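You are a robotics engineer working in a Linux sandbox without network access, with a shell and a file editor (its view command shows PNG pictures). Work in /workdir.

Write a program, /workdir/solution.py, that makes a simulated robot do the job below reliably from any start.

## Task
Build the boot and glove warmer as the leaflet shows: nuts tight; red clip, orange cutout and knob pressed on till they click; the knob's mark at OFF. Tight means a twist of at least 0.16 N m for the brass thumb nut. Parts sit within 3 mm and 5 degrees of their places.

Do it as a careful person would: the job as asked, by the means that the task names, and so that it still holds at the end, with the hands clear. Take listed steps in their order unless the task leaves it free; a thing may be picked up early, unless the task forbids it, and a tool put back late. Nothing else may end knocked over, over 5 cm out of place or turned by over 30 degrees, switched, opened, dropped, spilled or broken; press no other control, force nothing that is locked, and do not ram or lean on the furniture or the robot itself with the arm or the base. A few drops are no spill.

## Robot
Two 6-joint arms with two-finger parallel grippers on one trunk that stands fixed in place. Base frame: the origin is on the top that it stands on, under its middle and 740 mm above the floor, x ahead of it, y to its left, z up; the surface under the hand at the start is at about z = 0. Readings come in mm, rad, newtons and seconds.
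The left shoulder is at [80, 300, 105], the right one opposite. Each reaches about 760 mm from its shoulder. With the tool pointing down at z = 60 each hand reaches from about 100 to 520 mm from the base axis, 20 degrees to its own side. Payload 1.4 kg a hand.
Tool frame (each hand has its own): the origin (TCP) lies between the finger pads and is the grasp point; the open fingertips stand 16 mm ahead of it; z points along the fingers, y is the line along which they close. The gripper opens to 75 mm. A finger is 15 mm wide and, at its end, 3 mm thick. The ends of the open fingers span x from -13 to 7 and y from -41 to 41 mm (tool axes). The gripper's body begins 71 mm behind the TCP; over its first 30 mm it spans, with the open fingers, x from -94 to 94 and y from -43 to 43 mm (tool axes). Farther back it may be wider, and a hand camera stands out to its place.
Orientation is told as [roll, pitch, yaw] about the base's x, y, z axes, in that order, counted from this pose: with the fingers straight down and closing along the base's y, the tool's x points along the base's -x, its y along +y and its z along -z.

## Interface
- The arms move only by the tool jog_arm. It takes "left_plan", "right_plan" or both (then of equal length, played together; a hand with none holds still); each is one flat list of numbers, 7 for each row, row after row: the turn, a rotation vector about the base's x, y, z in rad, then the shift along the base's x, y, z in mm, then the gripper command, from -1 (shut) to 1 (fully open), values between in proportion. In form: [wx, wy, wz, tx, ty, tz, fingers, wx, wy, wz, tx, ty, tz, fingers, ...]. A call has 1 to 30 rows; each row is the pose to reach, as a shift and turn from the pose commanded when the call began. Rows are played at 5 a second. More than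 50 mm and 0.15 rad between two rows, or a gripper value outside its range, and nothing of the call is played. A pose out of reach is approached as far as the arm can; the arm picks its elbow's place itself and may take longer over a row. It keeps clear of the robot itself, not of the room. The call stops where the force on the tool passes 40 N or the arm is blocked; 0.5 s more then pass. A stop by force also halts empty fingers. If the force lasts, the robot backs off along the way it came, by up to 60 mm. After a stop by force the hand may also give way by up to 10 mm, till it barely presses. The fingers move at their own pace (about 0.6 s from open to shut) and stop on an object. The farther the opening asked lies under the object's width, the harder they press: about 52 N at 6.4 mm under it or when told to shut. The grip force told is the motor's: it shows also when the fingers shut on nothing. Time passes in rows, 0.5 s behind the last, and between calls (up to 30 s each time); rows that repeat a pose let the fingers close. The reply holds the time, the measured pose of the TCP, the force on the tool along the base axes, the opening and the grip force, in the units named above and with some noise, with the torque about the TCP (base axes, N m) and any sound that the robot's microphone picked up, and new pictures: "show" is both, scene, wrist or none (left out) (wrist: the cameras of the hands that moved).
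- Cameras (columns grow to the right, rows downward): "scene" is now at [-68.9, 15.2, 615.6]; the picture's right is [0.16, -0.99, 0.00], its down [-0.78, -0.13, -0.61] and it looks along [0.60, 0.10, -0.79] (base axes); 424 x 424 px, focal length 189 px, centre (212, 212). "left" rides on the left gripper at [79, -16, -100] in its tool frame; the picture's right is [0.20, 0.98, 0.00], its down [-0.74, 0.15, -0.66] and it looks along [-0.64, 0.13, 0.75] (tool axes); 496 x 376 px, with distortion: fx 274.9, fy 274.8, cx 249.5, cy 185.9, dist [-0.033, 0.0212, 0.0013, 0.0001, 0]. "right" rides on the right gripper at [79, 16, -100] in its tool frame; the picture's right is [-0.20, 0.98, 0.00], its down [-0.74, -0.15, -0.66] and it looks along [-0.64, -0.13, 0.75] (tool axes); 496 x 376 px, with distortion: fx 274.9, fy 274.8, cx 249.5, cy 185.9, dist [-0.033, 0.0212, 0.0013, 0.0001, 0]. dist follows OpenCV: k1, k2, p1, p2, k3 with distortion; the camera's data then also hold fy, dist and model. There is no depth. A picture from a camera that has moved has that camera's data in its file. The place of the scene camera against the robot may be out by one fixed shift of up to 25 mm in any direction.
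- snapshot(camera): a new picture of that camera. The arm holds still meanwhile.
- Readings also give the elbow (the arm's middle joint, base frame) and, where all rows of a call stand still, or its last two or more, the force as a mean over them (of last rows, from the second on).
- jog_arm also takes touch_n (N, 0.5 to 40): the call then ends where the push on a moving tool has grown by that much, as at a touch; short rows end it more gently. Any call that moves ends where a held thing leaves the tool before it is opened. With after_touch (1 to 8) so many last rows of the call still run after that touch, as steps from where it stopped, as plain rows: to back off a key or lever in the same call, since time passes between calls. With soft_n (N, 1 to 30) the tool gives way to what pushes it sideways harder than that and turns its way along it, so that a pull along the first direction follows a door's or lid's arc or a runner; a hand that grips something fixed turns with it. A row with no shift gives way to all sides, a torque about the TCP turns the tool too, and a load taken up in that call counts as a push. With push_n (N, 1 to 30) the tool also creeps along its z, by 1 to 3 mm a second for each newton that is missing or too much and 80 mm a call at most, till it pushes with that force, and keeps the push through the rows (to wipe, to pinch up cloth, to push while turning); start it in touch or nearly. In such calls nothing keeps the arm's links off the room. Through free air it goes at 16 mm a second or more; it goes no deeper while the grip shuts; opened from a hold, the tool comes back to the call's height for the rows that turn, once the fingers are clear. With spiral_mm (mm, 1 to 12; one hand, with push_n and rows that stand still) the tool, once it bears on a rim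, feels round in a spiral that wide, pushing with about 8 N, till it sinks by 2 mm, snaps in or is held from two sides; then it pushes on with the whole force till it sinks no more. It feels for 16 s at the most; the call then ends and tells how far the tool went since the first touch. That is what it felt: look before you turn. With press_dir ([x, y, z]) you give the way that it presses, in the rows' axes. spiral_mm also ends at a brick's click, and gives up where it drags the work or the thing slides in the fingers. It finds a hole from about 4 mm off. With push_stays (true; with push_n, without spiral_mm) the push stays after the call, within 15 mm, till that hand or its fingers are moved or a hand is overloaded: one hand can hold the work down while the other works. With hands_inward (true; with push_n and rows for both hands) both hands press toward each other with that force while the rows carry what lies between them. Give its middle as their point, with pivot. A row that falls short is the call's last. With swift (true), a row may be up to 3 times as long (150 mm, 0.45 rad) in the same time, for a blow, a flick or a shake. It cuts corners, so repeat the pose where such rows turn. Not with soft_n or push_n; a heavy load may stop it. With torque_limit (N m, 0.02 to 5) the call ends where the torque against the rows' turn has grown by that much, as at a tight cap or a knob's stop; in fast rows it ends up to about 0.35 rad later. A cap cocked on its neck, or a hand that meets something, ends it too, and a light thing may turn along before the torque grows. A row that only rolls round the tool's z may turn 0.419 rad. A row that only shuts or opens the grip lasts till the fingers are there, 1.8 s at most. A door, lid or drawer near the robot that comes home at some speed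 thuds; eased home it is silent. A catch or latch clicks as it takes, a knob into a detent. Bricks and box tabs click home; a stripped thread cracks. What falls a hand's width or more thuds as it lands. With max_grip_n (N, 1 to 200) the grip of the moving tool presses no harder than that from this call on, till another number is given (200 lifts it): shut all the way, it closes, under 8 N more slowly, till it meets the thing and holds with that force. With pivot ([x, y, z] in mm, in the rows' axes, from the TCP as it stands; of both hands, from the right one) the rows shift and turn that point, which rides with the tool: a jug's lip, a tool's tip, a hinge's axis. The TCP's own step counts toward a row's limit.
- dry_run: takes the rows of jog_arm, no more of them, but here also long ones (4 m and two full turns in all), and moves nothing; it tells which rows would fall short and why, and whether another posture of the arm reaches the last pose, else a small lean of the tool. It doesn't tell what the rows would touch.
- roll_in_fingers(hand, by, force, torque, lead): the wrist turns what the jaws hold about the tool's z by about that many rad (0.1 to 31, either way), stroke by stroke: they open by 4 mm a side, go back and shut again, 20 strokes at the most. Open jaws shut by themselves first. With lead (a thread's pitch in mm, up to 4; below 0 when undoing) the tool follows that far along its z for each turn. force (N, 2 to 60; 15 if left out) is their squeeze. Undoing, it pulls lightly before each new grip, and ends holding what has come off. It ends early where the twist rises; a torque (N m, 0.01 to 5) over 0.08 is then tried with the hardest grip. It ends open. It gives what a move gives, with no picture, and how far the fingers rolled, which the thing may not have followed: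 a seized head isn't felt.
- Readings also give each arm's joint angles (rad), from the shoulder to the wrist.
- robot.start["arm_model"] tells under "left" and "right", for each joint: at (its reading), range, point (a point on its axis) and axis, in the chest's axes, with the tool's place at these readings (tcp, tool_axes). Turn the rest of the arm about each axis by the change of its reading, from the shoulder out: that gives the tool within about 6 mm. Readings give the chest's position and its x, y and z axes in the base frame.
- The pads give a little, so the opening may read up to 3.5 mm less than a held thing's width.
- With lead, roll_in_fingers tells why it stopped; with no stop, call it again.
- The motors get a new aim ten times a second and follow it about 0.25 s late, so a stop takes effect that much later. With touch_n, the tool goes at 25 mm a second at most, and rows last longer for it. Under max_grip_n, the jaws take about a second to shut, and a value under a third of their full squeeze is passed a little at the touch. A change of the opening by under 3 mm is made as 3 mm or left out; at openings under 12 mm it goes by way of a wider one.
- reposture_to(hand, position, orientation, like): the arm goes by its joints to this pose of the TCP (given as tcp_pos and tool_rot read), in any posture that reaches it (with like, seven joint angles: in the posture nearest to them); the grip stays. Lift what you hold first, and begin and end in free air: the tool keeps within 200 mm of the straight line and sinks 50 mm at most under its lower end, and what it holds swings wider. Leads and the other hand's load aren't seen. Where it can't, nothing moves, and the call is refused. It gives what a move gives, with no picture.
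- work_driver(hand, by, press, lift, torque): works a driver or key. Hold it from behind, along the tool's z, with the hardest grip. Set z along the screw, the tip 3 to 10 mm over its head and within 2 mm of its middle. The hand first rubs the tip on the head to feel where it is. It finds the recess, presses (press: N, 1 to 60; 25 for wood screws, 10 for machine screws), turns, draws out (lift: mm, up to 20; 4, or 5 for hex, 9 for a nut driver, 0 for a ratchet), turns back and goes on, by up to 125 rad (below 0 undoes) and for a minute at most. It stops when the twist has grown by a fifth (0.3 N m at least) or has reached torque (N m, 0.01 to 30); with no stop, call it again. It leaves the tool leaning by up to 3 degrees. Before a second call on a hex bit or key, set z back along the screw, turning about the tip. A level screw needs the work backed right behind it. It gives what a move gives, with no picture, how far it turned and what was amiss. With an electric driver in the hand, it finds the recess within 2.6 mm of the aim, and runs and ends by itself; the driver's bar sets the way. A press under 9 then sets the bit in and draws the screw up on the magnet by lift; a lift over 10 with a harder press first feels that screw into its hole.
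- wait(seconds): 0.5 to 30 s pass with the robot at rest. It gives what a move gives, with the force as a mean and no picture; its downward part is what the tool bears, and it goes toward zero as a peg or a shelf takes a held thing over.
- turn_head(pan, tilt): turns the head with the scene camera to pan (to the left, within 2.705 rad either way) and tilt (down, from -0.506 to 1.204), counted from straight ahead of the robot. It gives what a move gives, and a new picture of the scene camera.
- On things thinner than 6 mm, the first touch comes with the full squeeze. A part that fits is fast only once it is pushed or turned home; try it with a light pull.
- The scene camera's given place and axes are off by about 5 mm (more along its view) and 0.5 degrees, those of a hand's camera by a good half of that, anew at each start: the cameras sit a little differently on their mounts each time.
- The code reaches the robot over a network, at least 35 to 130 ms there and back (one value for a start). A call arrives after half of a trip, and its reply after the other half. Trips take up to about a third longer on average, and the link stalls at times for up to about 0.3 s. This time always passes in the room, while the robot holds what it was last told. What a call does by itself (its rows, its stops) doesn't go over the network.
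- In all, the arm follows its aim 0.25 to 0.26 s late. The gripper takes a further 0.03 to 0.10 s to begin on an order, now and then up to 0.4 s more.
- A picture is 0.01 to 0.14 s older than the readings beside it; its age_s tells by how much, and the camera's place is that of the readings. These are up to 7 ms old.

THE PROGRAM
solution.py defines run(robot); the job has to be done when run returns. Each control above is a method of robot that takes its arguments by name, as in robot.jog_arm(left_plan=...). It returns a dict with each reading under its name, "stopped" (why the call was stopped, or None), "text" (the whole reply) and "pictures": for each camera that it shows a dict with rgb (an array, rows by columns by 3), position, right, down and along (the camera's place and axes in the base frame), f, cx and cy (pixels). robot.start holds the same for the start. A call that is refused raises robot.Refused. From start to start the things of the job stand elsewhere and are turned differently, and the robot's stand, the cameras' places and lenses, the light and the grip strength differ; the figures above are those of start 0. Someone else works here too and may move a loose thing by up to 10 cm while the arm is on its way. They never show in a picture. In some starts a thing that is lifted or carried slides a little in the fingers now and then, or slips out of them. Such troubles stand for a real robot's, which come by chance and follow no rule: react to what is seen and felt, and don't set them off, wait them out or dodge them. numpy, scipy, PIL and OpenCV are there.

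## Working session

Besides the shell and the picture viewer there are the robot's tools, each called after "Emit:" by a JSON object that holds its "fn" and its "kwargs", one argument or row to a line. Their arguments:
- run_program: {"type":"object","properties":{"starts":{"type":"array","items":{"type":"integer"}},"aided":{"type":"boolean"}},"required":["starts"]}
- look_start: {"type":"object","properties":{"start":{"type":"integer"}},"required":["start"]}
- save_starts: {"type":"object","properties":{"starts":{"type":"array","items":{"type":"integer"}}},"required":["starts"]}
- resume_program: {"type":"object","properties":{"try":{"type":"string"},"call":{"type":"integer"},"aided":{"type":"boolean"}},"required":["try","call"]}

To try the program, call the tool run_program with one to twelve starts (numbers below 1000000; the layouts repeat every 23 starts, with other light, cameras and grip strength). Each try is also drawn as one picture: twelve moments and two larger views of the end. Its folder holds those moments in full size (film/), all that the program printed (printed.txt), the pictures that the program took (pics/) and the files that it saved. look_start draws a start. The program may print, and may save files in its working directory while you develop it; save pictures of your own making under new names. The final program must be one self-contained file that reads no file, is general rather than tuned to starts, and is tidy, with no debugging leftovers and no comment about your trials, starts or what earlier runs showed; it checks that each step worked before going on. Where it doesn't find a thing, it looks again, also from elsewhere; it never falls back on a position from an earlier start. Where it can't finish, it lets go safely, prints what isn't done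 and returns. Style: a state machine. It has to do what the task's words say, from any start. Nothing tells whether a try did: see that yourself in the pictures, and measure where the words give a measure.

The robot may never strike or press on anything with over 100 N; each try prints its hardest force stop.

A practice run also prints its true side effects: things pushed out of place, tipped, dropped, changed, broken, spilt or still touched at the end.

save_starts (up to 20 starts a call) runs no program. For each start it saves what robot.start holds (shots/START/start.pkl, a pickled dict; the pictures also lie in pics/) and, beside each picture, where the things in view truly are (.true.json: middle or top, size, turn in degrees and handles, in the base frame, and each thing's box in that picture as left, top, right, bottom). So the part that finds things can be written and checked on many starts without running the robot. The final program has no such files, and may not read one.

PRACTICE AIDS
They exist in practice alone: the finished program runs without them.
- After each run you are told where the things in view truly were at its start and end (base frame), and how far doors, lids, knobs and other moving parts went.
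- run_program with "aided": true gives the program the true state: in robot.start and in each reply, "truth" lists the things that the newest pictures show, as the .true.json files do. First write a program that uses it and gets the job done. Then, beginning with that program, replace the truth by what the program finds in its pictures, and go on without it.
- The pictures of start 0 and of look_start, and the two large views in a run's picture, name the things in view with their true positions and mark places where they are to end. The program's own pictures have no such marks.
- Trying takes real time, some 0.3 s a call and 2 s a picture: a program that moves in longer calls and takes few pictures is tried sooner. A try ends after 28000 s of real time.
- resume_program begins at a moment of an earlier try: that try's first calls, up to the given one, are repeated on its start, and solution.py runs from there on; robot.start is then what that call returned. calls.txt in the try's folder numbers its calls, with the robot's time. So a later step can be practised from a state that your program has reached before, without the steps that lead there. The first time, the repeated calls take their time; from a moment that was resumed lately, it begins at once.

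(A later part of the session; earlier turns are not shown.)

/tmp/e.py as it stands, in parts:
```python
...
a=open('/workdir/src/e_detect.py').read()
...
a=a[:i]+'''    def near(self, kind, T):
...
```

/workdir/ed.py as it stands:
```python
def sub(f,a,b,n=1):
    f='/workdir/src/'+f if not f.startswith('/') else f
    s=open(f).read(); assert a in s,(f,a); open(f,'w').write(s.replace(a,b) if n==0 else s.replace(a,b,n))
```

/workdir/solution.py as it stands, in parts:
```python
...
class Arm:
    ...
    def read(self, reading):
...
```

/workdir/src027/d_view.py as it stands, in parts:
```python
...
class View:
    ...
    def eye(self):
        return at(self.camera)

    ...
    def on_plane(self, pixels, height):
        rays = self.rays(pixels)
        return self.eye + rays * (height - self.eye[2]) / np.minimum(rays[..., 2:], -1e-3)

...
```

```bash
cd /workdir && cat src/j_hands.py
```

```text
# ---------------------------------------------------------------- what the hands' cameras tell

def unlike(A, B, kind):
    """How much two poses of a part differ: mm at its middle, or degrees / 1.5."""
    return max(norm(kind.middle_of(A) - kind.middle_of(B)), np.degrees(norm(gap(A, B)[:3])) / 1.5)


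class Missing(Setback):
    """A part isn't where it was expected."""

    def __init__(self, part):
        super().__init__(f"the {part.kind.name} isn't where it was")
        self.part = part


class Eyes:
    """Measures loose parts, held parts and seats in single pictures of a hand's camera."""

    def __init__(self, rig):
        self.rig, self.bench = rig, rig.bench

    def locate(self, view, part):
        """Notes where a loose part is."""
        things = self.bench.standing([part]) + [(TRUNK, self.rig.cal.base())]
        T = Finder([view], things, self.bench.ground(), self.rig.rng).near(part.kind, part.T)
        if T is not None:
            part.T = T
        elif view.shows(carry(part.T, part.kind.solid.dots[0]), things).mean() > 0.45:
            raise Missing(part)

    def inspect(self, view, arm):
        """Notes how the held part sits in the fingers. The farther it seems to have slid, the more edges must agree."""
        def fitted(start, info):
            outward = np.kron(np.eye(2), axes(view.tool))
            return fit_edges([view], solid, start, outward @ info @ outward.T, things)

        kind = arm.part.kind
        if arm.emptied:
            raise Setback(f"the {kind.name} has slipped out")
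        (hold, info), solid, things = arm.belief, [(kind.solid, HERE)], self.bench.standing()
        fit = fitted(view.tool @ hold, info)
        dbg('  hold', round(fit.even, 2), fit.count, deg(gap(hold, inv(view.tool) @ fit.T)))  #DEV
        across, to_pads = unit(np.cross(Y, at(inv(view.tool_in_camera)))), lever(-at(hold))
        sinking = np.outer(np.arange(8, LIFT + 3, 0.8), -axes(view.tool)[2] * [1, 0, 1])
        shifts = np.vstack([np.outer(np.arange(-16, 16.1, 0.8), across), sinking])
        for most, spread, gain in ((0, 1, 0.1), (40, 4, 0.06 + 0.7 / np.sqrt(fit.count + 1))):
            turns = about(Y, rad(np.arange(-most, most + 1, 2.5)))
            slides = pose(shifts, turns[:, None]).reshape(-1, 4, 4)
            doubt = to_pads.T @ certainty((1, spread, 1), (3, 1, 3)) @ to_pads
            starts = best_starts(view, solid, fit.T, view.tool @ slides @ hold, things)
            slid = max((fitted(start, doubt) for start in starts), key=lambda fit: fit.even, default=fit)
            won = (slid.even - fit.even) * min(slid.count, fit.count)
            if slid.even > max(fit.even + gain, 0.45) and won > 2 + 0.7 * min(unlike(fit.T, slid.T, kind), 12):
                dbg('  slid', round(slid.even, 2), slid.count, deg(gap(hold, inv(view.tool) @ slid.T)))  #DEV
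                fit, arm.belief = slid, (inv(view.tool) @ slid.T, doubt)
        arm.part.T = with_mark([view], kind, fit.T)
        arm.hold = inv(view.tool) @ arm.part.T
        arm.belief = arm.belief[0] @ inv(fit.T) @ arm.part.T, arm.belief[1]

    def case_in(self, view, near, others):
        """The pose in which a view shows the case, fitted best near a point. Follows the case if it has slid."""
        def fitted(start, turns, shifts):
            return fit_edges([view], group, start, to_near.T @ certainty(turns, shifts) @ to_near, others)

        bench, to_near = self.bench, lever(near - at(self.bench.case))
        group = [(CASE, HERE)] + [(DECK.solid, part.step.seat) for part in bench.fitted if part.kind is DECK]
        others = [thing for thing in others if thing[0] not in (CASE, *dict(group))]
        fit = fitted(bench.case, 0.4, 1.5)
        for moves in (planar_moves(20, 2, np.arange(-8, 8.1, 1)), planar_moves(108, 4, np.arange(-12, 13, 2))):
            if (fit.support < 0.55 or bench.jostled) and fit.count > 80:
                starts = best_starts(view, group, bench.case, nudged(bench.case, moves), others, 5)
                found = max((fitted(start, (0.4, 0.4, 2), (4, 4, 1.5)) for start in starts),
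                            key=lambda fit: fit.support, default=fit)
                fit = found if found.support > max(fit.support + 0.1, 0.55) and found.count > 80 else fit
        slid = norm(gap(bench.case, fit.T)[2:5] * [100, 1, 1])
        dbg('  case', round(fit.support, 2), fit.count, deg(gap(bench.case, fit.T)), 'sight', round(view.sighting.support, 2), view.sighting.count)  #DEV
        if slid > 2 and fit.support > 0.55 and fit.count > 150:
            bench.move_case(fit.T)
        return fit.T

    def seat_in(self, view, step, part):
        """The pose in which a view shows the seat of a step's part."""
        bench, riding = self.bench, [(part.kind.solid, part.T)]
        frame = self.case_in(view, at(bench.seat(step)), bench.standing([part]) + riding)
        under = bench.carrier(step)
        if under:
            info = certainty(0.1, (0.5, 0.5, 0.1)) if step.onto is DECK else certainty((1.5, 1.5, 0.1), 0.3)
            fit = fit_edges([view], [(under.kind.solid, HERE)], frame @ inv(bench.case) @ under.T, info,
                            bench.standing([part, under]) + riding)
            dbg('  under', round(fit.support, 2), fit.count, deg(gap(frame @ under.step.seat, fit.T)))  #DEV
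            under.T = bench.case @ inv(frame) @ fit.T
            frame = fit.T @ inv(under.step.seat)
        return frame @ step.seat

    def seating(self, view, part, step):
        """How a part sits on its seat: the nudge from the seat to the part, and how surely the view shows that."""
        seat, others = self.seat_in(view, step, part), self.bench.standing([part])
        solid, raised = [(part.kind.solid, HERE)], shifted(seat, np.outer(np.arange(-2, step.depth + 3, 0.5), Z))
        starts = [shifted(seat, np.clip(at(part.T) - at(seat), 0, step.depth) * Z),
                  *best_starts(view, solid, seat, raised, others, 2)]
        fits = [fit_edges([view], solid, start, certainty((1.5, 1.5, 2), (0.4, 0.4, 2)), others) for start in starts]
        fit = max(fits, key=lambda fit: fit.even + 0.1 * (fit is fits[0]))
        T = with_mark([view], part.kind, fit.T)
        dbg('  seating', round(fit.support, 2), fit.count, deg(gap(seat, T)))  #DEV
        return gap(seat, T), fit.support * fit.count / (fit.count + 10)

    def askew(self, views, nozzle):
        """How far the lean of its pipe puts a nozzle beside its place; zero where the views don't tell."""
        pipe = self.bench.carrier(nozzle.step)
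        on_top = inv(pipe.step.seat) @ nozzle.step.seat
        fit = fit_edges(views, [(pipe.kind.solid, HERE), (nozzle.kind.solid, on_top)], self.bench.seat(pipe.step),
                        certainty((2, 2, 0.1), (0.7, 0.7, 0.3)), self.bench.standing([pipe, nozzle]), (7, 4, 2, 1.5))
        miss = nozzle.kind.middle_of(fit.T @ on_top) - nozzle.kind.middle_of(self.bench.seat(nozzle.step))
        dbg('  askew', nozzle.kind.name, at(nozzle.step.seat), miss, round(fit.support, 2), fit.count)  #DEV
        return miss * [1, 1, 0] * (fit.support > 0.55 and fit.count > 40)

    def finds_seated(self, views, part, step, least):
        """Tells whether a view shows a part in a step's seat at least this surely, and notes how it sits if so."""
        miss, sure = max((self.seating(view, part, step) for view in views), key=lambda s: s[1], default=(None, 0))
        if sure >= least:
            part.T = part.kind.likest(nudged(self.bench.seat(step), miss), part.T)
        return sure >= least


# ---------------------------------------------------------------- handling a part

def between_pads(kind, hold, grasp):
    """The pose that a part takes when the pads close on it."""
    if kind.round and abs(axes(grasp)[2, 1]) < 0.5:
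        rot = aligning(axes(hold) @ Z, unit(axes(hold) @ Z * [1, 0, 1]))
    else:
        rot = aligning(axes(hold) @ axes(grasp) @ Y, Y)
    turned = pose(rot=rot) @ hold
    return shifted(turned, -kind.middle_of(turned) * Y)


class Hands:
    """Picks parts up, sets them down and fits them, checking by sight and feel."""

    def __init__(self, rig):
        self.rig, self.bench, self.eyes = rig, rig.bench, Eyes(rig)

    def face(self, plan):
        """Brings the open hand behind its grasp. Gives the view from there."""
        rig, arm = self.rig, plan.arm
        opening = plan.source.opening(plan.width, plan.spare)
        rig.resync(arm)
        rig.grip(arm, min(arm.asked, opening))
        rig.travel(arm, arm.joints(backed(plan.source.T @ plan.grasp, BACK)))
        rig.grip(arm, opening)
        plan.part.T = plan.source.T
        return rig.look(arm)

    def approach(self, plan):
        """Brings the hand behind its grasp and finds the part from there."""
        view = self.face(plan)
        if not (plan.half_done and self.eyes.finds_seated([view], plan.part, plan.target.step, 0.45)):
            self.eyes.locate(view, plan.part)

    def close_on(self, plan, tool):
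        rig, arm = self.rig, plan.arm
        rig.glide(arm, backed(tool, 0.7 * BACK), tool)
        rig.trim(arm, tool)
        rig.grip(arm, 0)
        dbg('  closed', arm.opening, plan.width, deg(gap(tool, arm.tool)))  #DEV
        if abs(arm.opening + 1.5 - plan.width) > 4:
            raise Setback(f"the grasp on the {plan.part.kind.name} failed")

    def grasp(self, plan):
        arm, part = plan.arm, plan.part
        self.close_on(plan, part.T @ plan.grasp)
        arm.part, arm.width = part, plan.width
        arm.hold = between_pads(part.kind, inv(arm.tool) @ part.T, plan.grasp)
        to_pads = lever(-at(arm.hold))
        arm.belief = arm.hold, to_pads.T @ certainty((1, 2, 1), (1.0, 1.0, 0.8)) @ to_pads

    def lift(self, plan, most):
        """Lifts the grasped part and looks at it. If it has sunk in the fingers by more than most, it is put back."""
        rig, arm, part = self.rig, plan.arm, plan.part
        before = part.middle[2]
        rig.glide(arm, shifted(arm.tool, LIFT * Z))
        self.eyes.inspect(rig.look(arm), arm)
        sunk = (part.kind.middle_of(inv(plan.grasp)) - part.kind.middle_of(arm.hold)) @ axes(arm.tool)[2]
        dbg('  sunk', round(sunk, 1), round(part.middle[2] - before, 1))  #DEV
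        if sunk > most:
            rig.glide(arm, shifted(arm.tool, min(0, before - part.middle[2]) * Z), pace=10)
            self.let_go(plan, plan.source)
            raise Setback(f"the {part.kind.name} has slid in the fingers")

    @staticmethod
    def check_hold(plan, most):
        if unlike(inv(plan.grasp), plan.arm.hold, plan.part.kind) > most:
            raise Setback(f"the {plan.part.kind.name} has slid in the fingers")

    def bring(self, plan):
        """Carries the held part over its target."""
        arm = plan.arm
        goal = arm.joints(shifted(plan.target.T @ inv(arm.hold), plan.target.lift * Z))
        if leeway(goal) < 0:
            raise Setback(f"the {plan.part.kind.name} is held awkwardly")
        self.rig.travel(arm, goal, 32)

    def let_go(self, plan, spot):
        rig, arm, part = self.rig, plan.arm, plan.part
        rig.jog(arm, arm.q[None])
        part.T, arm.part = arm.tool @ arm.hold, None
        rig.grip(arm, spot.opening(plan.width, plan.spare))
        rig.glide(arm, backed(arm.tool, spot.back))

    def set_down(self, plan):
        rig, arm, part = self.rig, plan.arm, plan.part
        self.eyes.inspect(rig.look(arm), arm)
        self.check_hold(plan, 5)
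        tool = shifted(plan.target.T @ inv(arm.hold), -2 * Z)
        rig.glide(arm, shifted(tool, 15 * Z), tool, pace=10)
        dbg('  down', deg(gap(arm.tool, tool)))  #DEV
        self.let_go(plan, plan.target)
        part.T = BARE.laid(part.kind, axes(plan.target.T), part.middle)
        self.eyes.locate(rig.look(arm), part)

    def sighted_seat(self, plan, touching=False):
        """Looks at the held part and its seat. Gives the seat where the arm's readings have it.

        A part that touches the seat's rim tells its height, which one picture leaves in doubt.
        """
        arm, step = plan.arm, plan.target.step
        view = self.rig.look(arm, learn=not touching)
        plan.part.T = view.tool @ arm.hold
        seat = step.kind.likest(self.eyes.seat_in(view, step, plan.part), plan.target.T)
        if touching:
            (hold, info), up = arm.belief, np.r_[0, 0, 0, axes(view.tool)[2]]
            info = info + np.outer(up, up) / 0.5 ** 2
            too_high = at(view.tool @ hold)[2] - at(seat)[2] - step.depth
            arm.belief = nudged(hold, np.linalg.solve(info, -up * too_high / 0.5 ** 2)), info
        self.eyes.inspect(view, arm)
        return arm.tool @ inv(view.tool) @ seat

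    @staticmethod
    def bearing(arm, seat, height, force):
        """The joints' aim that holds the part this high over its seat and pushes it down with this force."""
        T = shifted(seat, height * Z)
        q = arm.joints(T @ inv(arm.hold))
        return q + arm.bias + arm.giving(q, -force * Z, at(T))

    @staticmethod
    def height(arm, seat):
        return at(arm.tool @ arm.hold)[2] - at(seat)[2]

    def lower(self, arm, seat, force):
        """Lets the held part slide down as far as it goes under a light push."""
        for _ in range(12):
            before = self.height(arm, seat)
            rows = [self.bearing(arm, seat, max(before - drop, 0), force) for drop in (2, 4, 6, 8, 8, 8)]
            self.rig.shove(arm, rows + shaking(np.r_[np.full(5, 0.024), 0]))
            dbg('  lower', deg(gap(seat, arm.tool @ arm.hold)), arm.force)  #DEV
            if not 1.5 < self.height(arm, seat) < before - 1:
                break

    def seek(self, arm, seat, step):
        """Shakes the held part down onto its seat's rim. Tells whether it has gone in."""
        light = 8 if step.snug else 3
        heights, forces = [3, 2, 1, 0, -0.5] + 8 * [-1], 6 * [0] + [0.5, 1, 1.5, 2, 3, light, light]
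        rows = [self.bearing(arm, seat, step.depth + height, force) for height, force in zip(heights, forces)]
        self.rig.shove(arm, rows + shaking(np.r_[np.full(12, 0.024), 0]))
        dbg('  seek', deg(gap(seat, arm.tool @ arm.hold)), arm.force)  #DEV
        if self.height(arm, seat) < step.depth - 2:
            self.lower(arm, seat, light - 1)
        return self.rig.clicked or self.height(arm, seat) < step.caught

    def enter(self, plan):
        """Finds the way into the seat, in a spiral if need be. Gives the seat where the arm's readings have it."""
        def hover():
            return shifted(seat, aside + (step.depth + 4) * Z) @ inv(arm.hold)

        rig, arm, step = self.rig, plan.arm, plan.target.step
        seat, rig.heard = self.sighted_seat(plan), ""
        self.check_hold(plan, 8)
        rig.glide(arm, shifted(seat, (step.depth + 5) * Z) @ inv(arm.hold))
        for attempt in range(14):
            aside = 0.45 * np.sqrt(max(0, attempt - 2)) * about(Z, 2.4 * attempt) @ X
            rig.settle(arm, hover())
            if attempt % 4 == 0:
                seat = self.sighted_seat(plan)
                if unlike(hover() @ arm.hold, arm.tool @ arm.hold, step.kind) > 2.5:
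                    rig.settle(arm, hover())
            dbg('  hover', deg(gap(seat, arm.tool @ arm.hold)), aside)  #DEV
            if self.seek(arm, shifted(seat, aside), step):
                return seat
            if attempt < 2:
                seat = self.sighted_seat(plan, touching=True)
                dbg('  touching', deg(gap(seat, arm.tool @ arm.hold)))  #DEV
        raise Setback(f"the {step.kind.name} didn't find its seat")

    def press(self, arm, seat, step):
        """Pushes the held part home, harder and harder, and eases off again."""
        rig, force = self.rig, 8 if step.snug else 4
        for _ in range(24):
            before = self.height(arm, seat)
            if rig.clicked or arm.emptied or (force > 20 and before < 1 - 0.1 * force and not step.clicks):
                break
            rows = np.linspace(arm.aim, self.bearing(arm, seat, max(0, before - 1), force), 3)[1:]
            rig.shove(arm, np.vstack([rows, rows[-1] + shaking(np.r_[np.full(3, 0.02), 0])]))
            dbg('  push', force, deg(gap(seat, arm.tool @ arm.hold)), arm.force, sounds(rig.heard))  #DEV
            force += 4 * (self.height(arm, seat) > before - 1.5)
            if force > 1.3 * step.push:
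                break
        rows = np.linspace(arm.aim, self.bearing(arm, seat, max(0, self.height(arm, seat)), 0), 5)[1:]
        rig.shove(arm, rows + shaking(np.array([0, 0.02, 0.015, 0])))
        dbg('  eased', deg(gap(seat, arm.tool @ arm.hold)), arm.force)  #DEV

    def fit(self, plan, seat, wary):
        """Presses the held part into its seat, lets go and checks how it sits. Gives the nudge from its seat to it.

        A click is proof enough; else both feel and sight must speak against the part, or, if wary, sight alone.
        """
        arm, part, step = plan.arm, plan.part, plan.target.step
        under = self.bench.carrier(step)
        on_pipe = under is not None and under.step.snug
        if on_pipe:
            seat = self.bench.seat(under.step) @ inv(under.T) @ seat
        if part.kind is not DECK or self.height(arm, seat) > 1.5:
            self.press(arm, seat, step)
        if step.clicks and not self.rig.clicked:
            raise Setback(f"the {part.kind.name} didn't click")
        felt = self.height(arm, seat)
        if on_pipe:
            self.rig.trim(arm, shifted(arm.tool, (at(seat) - at(arm.tool @ arm.hold)) * [1, 1, 0]))
        self.let_go(plan, plan.target)
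        miss, sure = self.eyes.seating(self.rig.look(arm), part, step)
        unseen, high = sure < 0.37, miss[5] > step.home
        doubted = felt > step.home - 0.5 and (unseen or high) or wary and (unseen or miss[5] > step.home + 2)
        if doubted and not step.clicks:
            part.T = part.kind.likest(shifted(self.bench.seat(step), max(0, felt if unseen else miss[5]) * Z), part.T)
            raise Setback(f"the {part.kind.name} doesn't sit right")
        part.T, part.step = shifted(self.bench.seat(step), miss[5] * Z * (part.kind is NUT)), step
        return miss

    def set_upright(self, plan, askew):
        """Takes hold of a nozzle and moves it back by as much as it stands beside its place."""
        rig, arm, part = self.rig, plan.arm, plan.part
        view = self.face(plan)
        seen = fit_edges([view], [(part.kind.solid, HERE)], part.T, certainty(0.5, (3, 3, 1)),
                         self.bench.standing([part]), (7, 4, 2, 1.5))
        dbg('  seen', round(seen.support, 2), seen.count, deg(gap(part.T, seen.T)))  #DEV
        tool = arm.tool @ inv(view.tool) @ seen.T @ plan.grasp
        self.close_on(plan, tool)
        closing = axes(tool) @ Y
        pulled = closing * (closing @ (at(arm.tool) - at(tool)))
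        goal = shifted(arm.tool, -askew - pulled)
        rig.settle(arm, goal, push=3)
        dbg('  settled', deg(gap(goal, arm.tool)), arm.force)  #DEV
        rig.jog(arm, arm.q[None])
        rig.grip(arm, plan.source.opening(plan.width, plan.spare))
        rig.glide(arm, backed(arm.tool, BACK))

    def withdraw(self, arm):
        """Gets a hand clear of what it is near. Gives the part that it has lost, if any."""
        rig, lost = self.rig, arm.part if arm.emptied else None
        if arm.adrift:
            rig.resync(arm)
        if lost:
            lost.T, arm.part = arm.tool @ arm.hold, None
        if not arm.part and not arm.asked:
            rig.grip(arm, min(WIDEST, arm.opening + 10))
        things = self.bench.obstacles(arm, [lost]) + [(BERTH, rig.cal.base())]
        ways = [-BACK * axes(arm.tool) @ Z, 45 * Z, 40 * Z + 30 * unit((at(arm.tool) - arm.root) * [1, 1, 0])]
        for way in ways[bool(arm.part):] if arm.room(arm.q[None], things, 12) < 12 else ():
            with suppress(Stop):
                rig.glide(arm, shifted(arm.tool, way))
                break
        return lost


# ---------------------------------------------------------------- turning a fitted part

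def astride(part, angle, lean):
    """Tool poses that hold the nut or the knob from above, leaning about the line along which the fingers close."""
    return backed(pose(at(part.T) + 10.5 * Z, about(Z, angle) @ about(Y, lean) @ DOWN), 10.5)


class Turning:
    """A grasp on the nut or the knob, with the arm and the lean that can turn it farthest."""
    OPENING, SQUEEZE, LEAD = 44.0, 15.0, 1.25

    def __init__(self, rig, part):
        self.rig, self.part, self.eyes = rig, part, Eyes(rig)
        angles, things, choices = rad(np.arange(-360, 361, 3.0)), rig.bench.obstacles(without=[part]), []
        for arm, lean in itertools.product(rig.arms, rad([0, -6, 6, -12, 12])):
            tools = astride(part, angles, lean)
            q = arm.joints(np.array([tools, backed(tools, 28)]))
            free = leeway(q).min(0) > 0.08
            free[free] = arm.room(q[0, free], things, 5, self.OPENING) > 1.5
            for first, last in np.flatnonzero(np.diff(np.r_[0, free, 0])).reshape(-1, 2):
                worth = angles[last - 1] - angles[first] - norm(arm.root - part.middle) / 200 - 4 * abs(lean)
                choices.append((worth, arm, lean, angles[first], angles[last - 1]))
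        if not choices:
            raise Setback(f"no hand can turn the {part.kind.name}")
        _, self.arm, self.lean, self.low, self.high = max(choices, key=lambda choice: choice[0])
        self.middle = (self.low + self.high) / 2

    def tool(self, angle):
        return astride(self.part, angle, self.lean)

    def sight(self):
        """Looks at the part. Gives the nudge from its seat to where it is."""
        arm, part = self.arm, self.part
        view = self.rig.look(arm, learn=False)
        miss, sure = self.eyes.seating(view, part, part.step)
        if sure < 0.31:
            raise Missing(part)
        part.T = shifted(self.rig.bench.seat(part.step), miss[5] * Z)
        return miss

    def reach(self, angle):
        """Brings the open fingers round the part."""
        self.rig.grip(self.arm, self.OPENING)
        self.rig.travel(self.arm, self.arm.joints(backed(self.tool(angle), 28)))
        self.sight()
        self.rig.glide(self.arm, self.tool(angle))

    def stroke(self, angle, lead=0.0):
        """Grips the part and turns it by an angle, unless it stops before. Tells whether it went all the way."""
        rig, arm = self.rig, self.arm
        rig.grip(arm, 0, self.SQUEEZE)
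        if abs(arm.opening + 1.5 - self.part.kind.size[0]) > 4:
            raise Setback(f"the grasp on the {self.part.kind.name} failed")
        axis, turns = pose(at(self.part.T)), np.linspace(0, angle, int(abs(angle) / 0.12) + 2)[1:]
        path = axis @ pose(np.outer(turns * lead / (2 * np.pi), Z), about(Z, turns)) @ inv(axis) @ arm.tool_at(arm.q)
        try:
            for q in np.array_split(arm.joints(path), len(path) // 20 + 1):
                rig.follow(arm, q, arm.giving(np.vstack([q, q[-1]]), -3 * Z, at(axis)), torque_limit=0.2)
        except Stop:
            rig.resync(arm)
            return False
        return True

    def bears(self, twist):
        """Twists the gripped nut with the wrist's own springiness. Tells whether it comes to stand under that."""
        rig, arm = self.rig, self.arm
        rig.jog(arm, arm.aim[None], max_grip_n=200)
        for _ in range(5):
            before, rates = arm.q, jacobian(arm.hand, arm.q)[2]
            aim = before + arm.giving(before, -3 * Z, at(self.part.T)) - rates * 1000 * twist / STIFFNESS
            if leeway(aim) < 0:
                break
            rig.jog(arm, [aim] * 3)
            dbg('  twist', (arm.q - before) * 1000, arm.moment, sounds(rig.heard[-1500:]))  #DEV
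            if before[5] - arm.q[5] < 0.004:
                return True
        return False

    def swing_back(self):
        self.rig.grip(self.arm, self.OPENING)
        angle = self.middle + wrap(heading(axes(self.arm.tool) @ DOWN @ X) - self.middle)
        angles = np.linspace(angle, self.high, int(abs(self.high - angle) / 0.27) + 2)[1:]
        self.rig.follow(self.arm, self.arm.joints(self.tool(angles)), swift=True)

    def leave(self):
        self.rig.jog(self.arm, self.arm.q[None])
        self.rig.grip(self.arm, self.OPENING)
        self.rig.glide(self.arm, backed(self.arm.tool, 30))

    def tighten(self):
        """Runs the nut down its stud, stroke by stroke, and twists it tight."""
        self.reach(self.high)
        for _ in range(int(60 / (self.high - self.low + 0.1)) + 1):
            ran = self.stroke(self.low + 0.05 - self.high, self.LEAD)
            if at(self.part.T)[2] < DECK_TOP + (0.3 if ran else 2.5) and self.bears(0.45):
                self.leave()
                self.sight()
                return
            self.swing_back()
            self.sight()
        raise Setback("the nut doesn't come tight")

    def zero(self):
        """Turns the knob till its mark is at OFF. Tells whether it has got there."""
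        for _ in range(5):
            self.reach(self.middle)
            off = self.sight()[2]
            self.stroke(np.clip(-off - 0.02 * np.sign(off), self.low - self.middle, self.high - self.middle))
            self.leave()
            if abs(self.sight()[2]) < rad(2.5):
                return True
        return False
```

```bash
cd /workdir && cat > unused.py <<'E'
import ast,re,collections
s=open('solution.py').read()
t=ast.parse(s)
names=collections.Counter(re.findall(r'[A-Za-z_][A-Za-z_0-9]*',s))
for n in ast.walk(t):
    if isinstance(n,(ast.FunctionDef,ast.ClassDef)) and names[n.name]<2: print('def',n.name)
    if isinstance(n,ast.alias) and names[(n.asname or n.name).split('.')[-1]]<2: print('imp',n.name)
    if isinstance(n,ast.Name) and isinstance(n.ctx,ast.Store) and names[n.id]<2: print('var',n.id,n.lineno)
    if isinstance(n,ast.Attribute) and isinstance(n.ctx,ast.Store) and names[n.attr]<2: print('attr',n.attr,n.lineno)
for f in ast.walk(t):
    if isinstance(f,ast.FunctionDef):
        st={n.id for n in ast.walk(f) if isinstance(n,ast.Name) and isinstance(n.ctx,ast.Store)}|{a.arg for a in f.args.args}
        ld={n.id for n in ast.walk(f) if isinstance(n,ast.Name) and isinstance(n.ctx,ast.Load)}
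        u=st-ld-{'self','_'}
        if u: print(f.name,f.lineno,u)
E
python3 unused.py; grep -n "open(\|pickle\|import os\|truth" solution.py; grep -n "#" solution.py | grep -v "# -----" | head -60
```

```text
def on_plane
flanks 270 {'spacing', 'eye'}
likely_spots 1246 {'tally'}
192:# Each colour, lit and shaded: mean and spread of its brightness, redness and warmth (logs, against the table's wood).
505:# The leaflet leans back on its stand; its frame lies under the middle of its lower edge.
511:# The head's post and the arms' feet, in the base frame, and the berth that the robot wants round the feet.
521:# A finger in sections: tool z, front and back along tool x, thickness.
678:    seat: np.ndarray     # its pose in the case's frame
679:    depth: float         # how far it goes in
680:    caught: float        # lower than this over its seat, it has surely found its way in
681:    push: float          # the hardest push that it is likely to need
682:    onto: Kind = None    # the kind of part that takes it, where that isn't the case
858:    info: np.ndarray      # what the pictures tell about a nudge of T
859:    support: float = 0.0  # share of the edge samples that lie on an edge of the picture
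860:    even: float = 0.0     # the same, but long edges don't outvote short ones that run another way
```

```bash
cd /workdir && cat src/h_rig.py && cat wrap.py
```

```text
# ---------------------------------------------------------------- driving the robot

class Setback(Exception):
    """Something didn't go as planned; the state machine looks again and decides anew."""


class Stop(Setback):
    """The robot ended a move early."""


SHAKE = np.array([0.7, 1, -1, 1, 1, 1])
FRICTION = np.array([5, 10, 10, 10, 9, 9]) * 1e-3


def shaking(amplitudes):
    """Offsets of the joints' aim that change sign from row to row and so break the joints' friction."""
    return np.outer(amplitudes * (-1) ** np.arange(len(amplitudes)), SHAKE)


class Rig:
    """The robot's calls, in joint angles and in the board's frame."""

    def __init__(self, robot):
        self.robot, self.rng = robot, np.random.default_rng(0)
        self.arms = [Arm(hand, robot.start) for hand in HANDS]
        self.cal = self.bench = None
        self.heard = ""

    def anchor(self, board):
        """Sets up the board's frame from its rough pose in the base frame."""
        self.cal = Calibration({arm.hand: arm.mount for arm in self.arms}, board)
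        self.bench = Bench(self.cal, self.arms)
        for arm in self.arms:
            arm.cal = self.cal

    @property
    def clicked(self):
        return "snap" in self.heard or "click" in self.heard

    def take(self, reply):
        for arm in self.arms:
            arm.read(reply)
        self.heard += reply["text"]
        return reply

    def jog(self, arm, rows, **options):
        """Plays rows of joint angles, with more rows put in where two lie too far apart."""
        rows = list(np.clip(rows, JOINT_MIN - 0.03, JOINT_MAX + 0.03))
        longest = np.array([0.148, 49.0]) * (3 if options.get("swift") else 1)
        while rows:
            steps = gap(forward(arm.hand, arm.aim), forward(arm.hand, np.array(rows[:30])))
            count = np.argmax(np.r_[norm(steps[:, :3]) > 2.6, True][1:]) + 1
            strides = norm(np.diff(steps[:count], axis=0, prepend=np.zeros((1, 6))).reshape(-1, 2, 3))
            if (strides > longest).any():
                k = (strides > longest).any(1).argmax()
                rows.insert(k, (rows[k] + (rows[k - 1] if k else arm.aim)) / 2)
                continue
            plan = np.c_[steps[:count], np.full(count, 2 * arm.asked / WIDEST - 1)]
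            reply = self.take(self.robot.jog_arm(**{f"{arm.hand}_plan": plan.ravel().tolist()}, **options))
            trace(arm, np.array(rows[:count]), options)  #DEV
            arm.aim, rows = rows[count - 1], rows[count:]
            if reply["stopped"] or "out of reach" in reply["text"]:
                dbg('STOP', remarks(reply), arm.aim, arm.q)  #DEV
                if not reply["stopped"]:
                    arm.barred.append(arm.q)
                arm.aim, arm.adrift = arm.q, True
                raise Stop(f"the {arm.hand} arm was stopped: {reply['stopped'] or 'out of reach'}")

    def shove(self, arm, rows):
        """Plays rows that bear on something, where a stop by force is no mishap."""
        try:
            self.jog(arm, rows)
        except Stop:
            self.resync(arm)

    def resync(self, arm):
        """Makes the commanded pose known again, which a stop or a call of the robot's own leaves in doubt."""
        tool = forward(arm.hand, arm.aim)
        turned = Rotation.from_matrix(axes(tool) @ DOWN).as_euler("xyz")
        with suppress(self.robot.Refused):
            reply = self.robot.reposture_to(hand=arm.hand, position=at(tool).tolist(), orientation=turned.tolist(),
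                                            like=arm.posture)
            arm.adrift = bool(self.take(reply)["stopped"])
            dbg('  resync', deg(gap(tool, forward(arm.hand, arm.q))), remarks(self.robot.last)[1:])  #DEV

    @staticmethod
    def paced(arm, path, pace):
        """Rows along a finely sampled path that start and end gently, about pace mm apart at the fastest."""
        steps = gap(forward(arm.hand, path[:-1]), forward(arm.hand, path[1:]))
        way = np.r_[0, np.cumsum(np.maximum(norm(steps[:, 3:]) / pace, norm(steps[:, :3]) / min(0.13, pace / 250)))]
        count = int(np.ceil(way[-1] + min(1.0, way[-1])))
        speeds = np.minimum(1, 0.5 + np.minimum(np.arange(count), np.arange(count)[::-1]))
        marks = way[-1] * np.cumsum(speeds) / max(speeds.sum(), 1e-9)
        return np.array([np.interp(marks, way, column) for column in path.T]).T if count else path[-1:]

    def travel(self, arm, goal, pace=42.0):
        """Goes through free air to these joint angles."""
        if arm.adrift:
            self.resync(arm)
        things = self.bench.obstacles(arm)
        if arm.room(np.array([arm.aim, goal]), self.bench.unseen, 1).min() > 0:
            things += self.bench.unseen
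        route = Router(arm, things, self.rng).route(arm.aim, goal)
        if route is None:
            raise Setback(f"no free way for the {arm.hand} arm")
        legs = zip([arm.aim] + route, route)
        self.jog(arm, np.vstack([self.paced(arm, np.linspace(a, b, 30), pace) for a, b in legs] + [goal]))

    def rise(self, arm):
        """Lifts a hand from its start, high above all that may stand on the table."""
        start = forward(arm.hand, arm.aim)
        outward = unit((at(start) - base_of(arm.hand)) * [1, 1, 0])
        first = np.r_[np.cross(outward, Z) * rad(20), 85 * Z - 10 * outward]
        second = np.r_[np.cross(outward, Z) * rad(30), (235 - at(start)[2]) * Z - 70 * outward]
        path = nudged(start, np.vstack([np.linspace(0 * first, first, 12), np.linspace(first, second, 12)]))
        self.resync(arm)
        self.jog(arm, self.paced(arm, inverse(arm.hand, path), 30))

    def park(self, arm):
        rest = np.array([0.6 * SIDE[arm.hand], -0.6, 1.6, 1.4, 0, 0])
        if np.abs(arm.aim - rest).max() > 0.05:
            self.travel(arm, rest)

    def make_room(self, arm):
        """Parks the other arm."""
        self.park(self.arms[1 - self.arms.index(arm)])

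    def grip(self, arm, opening, force=200):
        if abs(opening - arm.asked) > 1:
            arm.asked = opening
            self.jog(arm, arm.aim[None], max_grip_n=force)

    def glide(self, arm, *tools, pace=14.0):
        """Goes straight from one pose of the tool to the next, as far as the joints allow."""
        tools = [arm.tool_at(arm.q), *tools]
        path = arm.joints(np.concatenate([nudged(a, np.linspace(0, 1, 20)[:, None] * gap(a, b))
                                          for a, b in zip(tools, tools[1:])]))
        reached = np.r_[leeway(path) > min(0, leeway(path[0]) - 0.005), False].argmin()
        self.follow(arm, self.paced(arm, path[:max(2, reached)], pace))

    def trim(self, arm, tool):
        """Makes up for what the joints have fallen short of a pose of the tool."""
        for _ in range(2):
            if norm(at(tool) - at(arm.tool)) > 1.2:
                miss, lag = arm.joints(tool) - arm.joints(arm.tool), arm.aim - arm.q
                turning = (miss * arm.drift < 0) & (np.abs(miss) > 0.002)
                lag = np.where(turning, arm.bias + 0.8 * FRICTION * np.sign(miss), lag)
                self.jog(arm, [arm.q + np.clip(miss + lag, -0.03, 0.03)] * 2)
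            dbg('  trim', deg(gap(arm.tool, tool)))  #DEV

    def follow(self, arm, rows, extra=0.0, **options):
        """Plays rows, aiming ahead by what friction holds each joint back."""
        if arm.adrift:
            self.resync(arm)
        rows = np.vstack([rows, rows[-1]])
        before = np.vstack([[arm.q] * 3, rows])[:len(rows)]
        self.jog(arm, rows + FRICTION * np.tanh((rows - before) / 0.004) + arm.bias + extra, **options)

    def settle(self, arm, tool, push=0.0):
        """Shakes the arm to rest at a nearby pose of the tool, where it bears down with a push."""
        goal = arm.joints(tool)
        aim = goal + arm.bias + arm.giving(goal, -push * Z, at(tool))
        self.jog(arm, aim + shaking(np.r_[np.linspace(0.03, 0.005, 12), 0]))
        arm.drift = np.zeros(6)
        arm.bias = np.clip(arm.bias + 0.3 * (goal - arm.q), -0.02, 0.02)

    def look(self, arm, learn=True):
        """Takes a picture with a hand's camera and learns from the fixtures in it. Gives the view, truly placed."""
        picture = self.robot.snapshot(camera=arm.hand)["pictures"][arm.hand]
        tool = arm.tool
        view = View(picture, tool @ self.cal.mount(arm.hand), arm.hand, arm.q, arm.drift, tool, arm.opening)
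        others = [(part.kind.solid, tool @ arm.hold if part is arm.part else part.T) for part in self.bench.parts]
        view.sighting = fit = self.cal.sight(view, [(CASE, self.bench.case), (BOARD, HERE)], others)
        if fit.support > 0.5 and fit.count > (200 if self.cal.slack(view) > 4 else 40) and not self.bench.jostled:
            if learn:
                self.cal.learn(view, fit)
            view.camera = fit.T if fit.count > 200 else self.cal.camera(arm.hand, arm.q, arm.drift)
        keep(view, self)  #DEV
        return view


# ---------------------------------------------------------------- choosing where to look from

def viewpoints(arm, rng, count):
    """Random joint angles at which the hand is well over the table and its camera looks down."""
    q = rng.uniform([-1.7, -0.9, 0.6, -0.6, -0.7, -1.95], [1.7, 1.0, 2.4, 1.48, 0.7, 1.95], (4 * count, 6))
    tool = forward(arm.hand, q)
    q = q[(tool[:, 2, 3] > 90) & (tool[:, 2, 3] < 380) & (tool[:, 2, 2] < -0.45)][:count]
    ahead = at(forward(arm.hand, q)) - base_of(arm.hand)
    return q[(ahead[:, 0] > 20) & (norm(ahead[:, :2]) > 130)]


def sight_quality(arm, q, points, blockers=()):
    """How well each point shows from each set of joint angles, from 0 to 1."""
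    cameras = arm.cal.camera(arm.hand, q)
    local = carry(inv(cameras), points)
    pixels = arm.lens.project(local)
    spots = np.clip(pixels, 0, arm.lens.size - 1).astype(int) // 2
    seen = arm.lens.framed(pixels, 12) & arm.lens.open_to_view[spots[..., 1], spots[..., 0]]
    sight = at(cameras)[:, None] - points + 1e-7
    for solid, T in blockers:
        rays, starts = sight[seen] @ axes(T), np.broadcast_to(carry(inv(T), points), sight.shape)[seen]
        seen[seen] = ~np.any([piece.entry(starts, rays, 1.0) < 1 for piece in solid.bulk], 0)
    distance = norm(sight)
    return seen * np.clip((750 - distance) / 400, 0, 1) * np.clip(sight[..., 2] / distance / 0.35 - 1, 0, 1)
import sys,os
os.environ['OPENBLAS_NUM_THREADS']='1'
sys.path.insert(0,'/workdir')
from harness import *
def run(robot):
    job,state=session(robot,skip=False)
    drive(job,state)
```

```bash
cd /workdir && grep -n "on_plane" -A8 src/*.py | head -30; grep -n "on_plane" *.py | grep -v "^core\|^solution" | head; grep -n "def likely_spots" -A40 src/e_detect.py
```

```text
src/d_view.py:51:    def on_plane(self, pixels, height):
src/d_view.py-52-        rays = self.rays(pixels)
src/d_view.py-53-        return self.eye + rays * (height - self.eye[2]) / np.minimum(rays[..., 2:], -1e-3)
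src/d_view.py-54-
src/d_view.py-55-    def framed(self, pixels, border=3):
src/d_view.py-56-        return ((pixels > border) & (pixels < self.size - 1 - border)).all(-1)
src/d_view.py-57-
src/d_view.py-58-    def shows(self, points, others=()):
src/d_view.py-59-        """Which points are in the picture and hidden neither by the hand nor by the other (solid, pose) pairs."""
205:    def likely_spots(self, kinds, area):
206-        """For each kind, the spots within an area (two corners) over which its colour gathers."""
207-        cell = 5.0
208-        flat = np.dstack(np.meshgrid(*[np.arange(low, high, cell) for low, high in np.transpose(area)], indexing="ij"))
209-        points = np.stack([np.dstack([flat, self.ground.under(flat) + height]) for height in (4, 13, 30)])
210-        votes = {kind.colour: np.zeros(points.shape[:3], np.float32) for kind in kinds}
211-        views = np.zeros(points.shape[:3])
212-        for scene in self.scenes:
213-            labels, seen, behind = scene.sample(points)
214-            views += seen
215-            for colour, tally in votes.items():
216-                tally += seen * np.nan_to_num(AGREEMENT[COLOURS.index(colour), labels, behind])
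217-        spots = {}
218-        for kind in kinds:
219-            share = np.maximum(votes[kind.colour] / (views + 1), 0)[:1 if kind is DECK else 3].mean(0)
220-            share = cv2.GaussianBlur(share, (0, 0), np.median(kind.size) / cell / 4)
221-            peaks = np.argwhere((share == cv2.dilate(share, np.ones((7, 7)))) & (share > 0.04))
222-            peaks = peaks[np.argsort(-share[tuple(peaks.T)])][:14 if kind.colour in ("white", "black") else 6]
223-            spots[kind] = points[1][tuple(peaks.T)]
224-        return spots
225-
226-    def guess(self, scenes, kind, rest, spot):
227-        """The pose near a spot in which a part that rests this way agrees best with the colours."""
228-        rng = self.rng
229-        turning = not (kind.round and abs(rest[2, 2]) > 0.9 and len(kind.alike) > 1)
230-        count = 160 if turning else 50
231-        spread = np.ptp(kind.solid.corners @ rest.T, axis=0)[:2].max() / 4 + 3
232-        rot = about(Z, rng.uniform(0, 2 * np.pi, count)) @ rest
233-        middle = spot + rng.normal(0, spread, (count, 3))
234-        for shift, yaw, tilt in ((0.5, 16, 0), (0.3, 9, 0), (0.15, 5, 5), (0.1, 3, 5), (0.05, 2, 3), (0, 0, 0)):
235-            T = self.ground.laid(kind, rot, middle)
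236-            scores = evidence(scenes, kind, T)[0]
237-            best = np.argsort(-scores)[:5]
238-            if scores[best[0]] < 0 and yaw < 10:
239-                break
240-            kept = np.r_[best, best[rng.integers(0, 5, count // 4) // 2], best[rng.integers(0, 5, count // 8)]]
241-            fresh = (np.arange(len(kept)) >= 5)[:, None]
242-            flips = about(Z, np.pi * (rng.random(len(kept)) < 0.25) * fresh[:, 0])
243-            rot = turn(rng.normal(0, rad([tilt, tilt, yaw]), (len(kept), 3)) * fresh) @ flips @ rot[kept]
244-            middle = middle[kept] + rng.normal(0, shift * spread + 0.5, (len(kept), 3)) * fresh
245-        return Guess(scores[best[0]], kind, T[best[0]], rest, scenes)
```

```bash
cd /workdir && python3 - <<'E'
from ed import sub
sub('d_view.py','''    def on_plane(self, pixels, height):
        rays = self.rays(pixels)
        return self.eye + rays * (height - self.eye[2]) / np.minimum(rays[..., 2:], -1e-3)

''','')
E
python3 build.py final && python3 unused.py && python3 -c "import solution" && cp -r src src030
```

```text
flanks 270 {'eye', 'spacing'}
likely_spots 1242 {'tally'}
```

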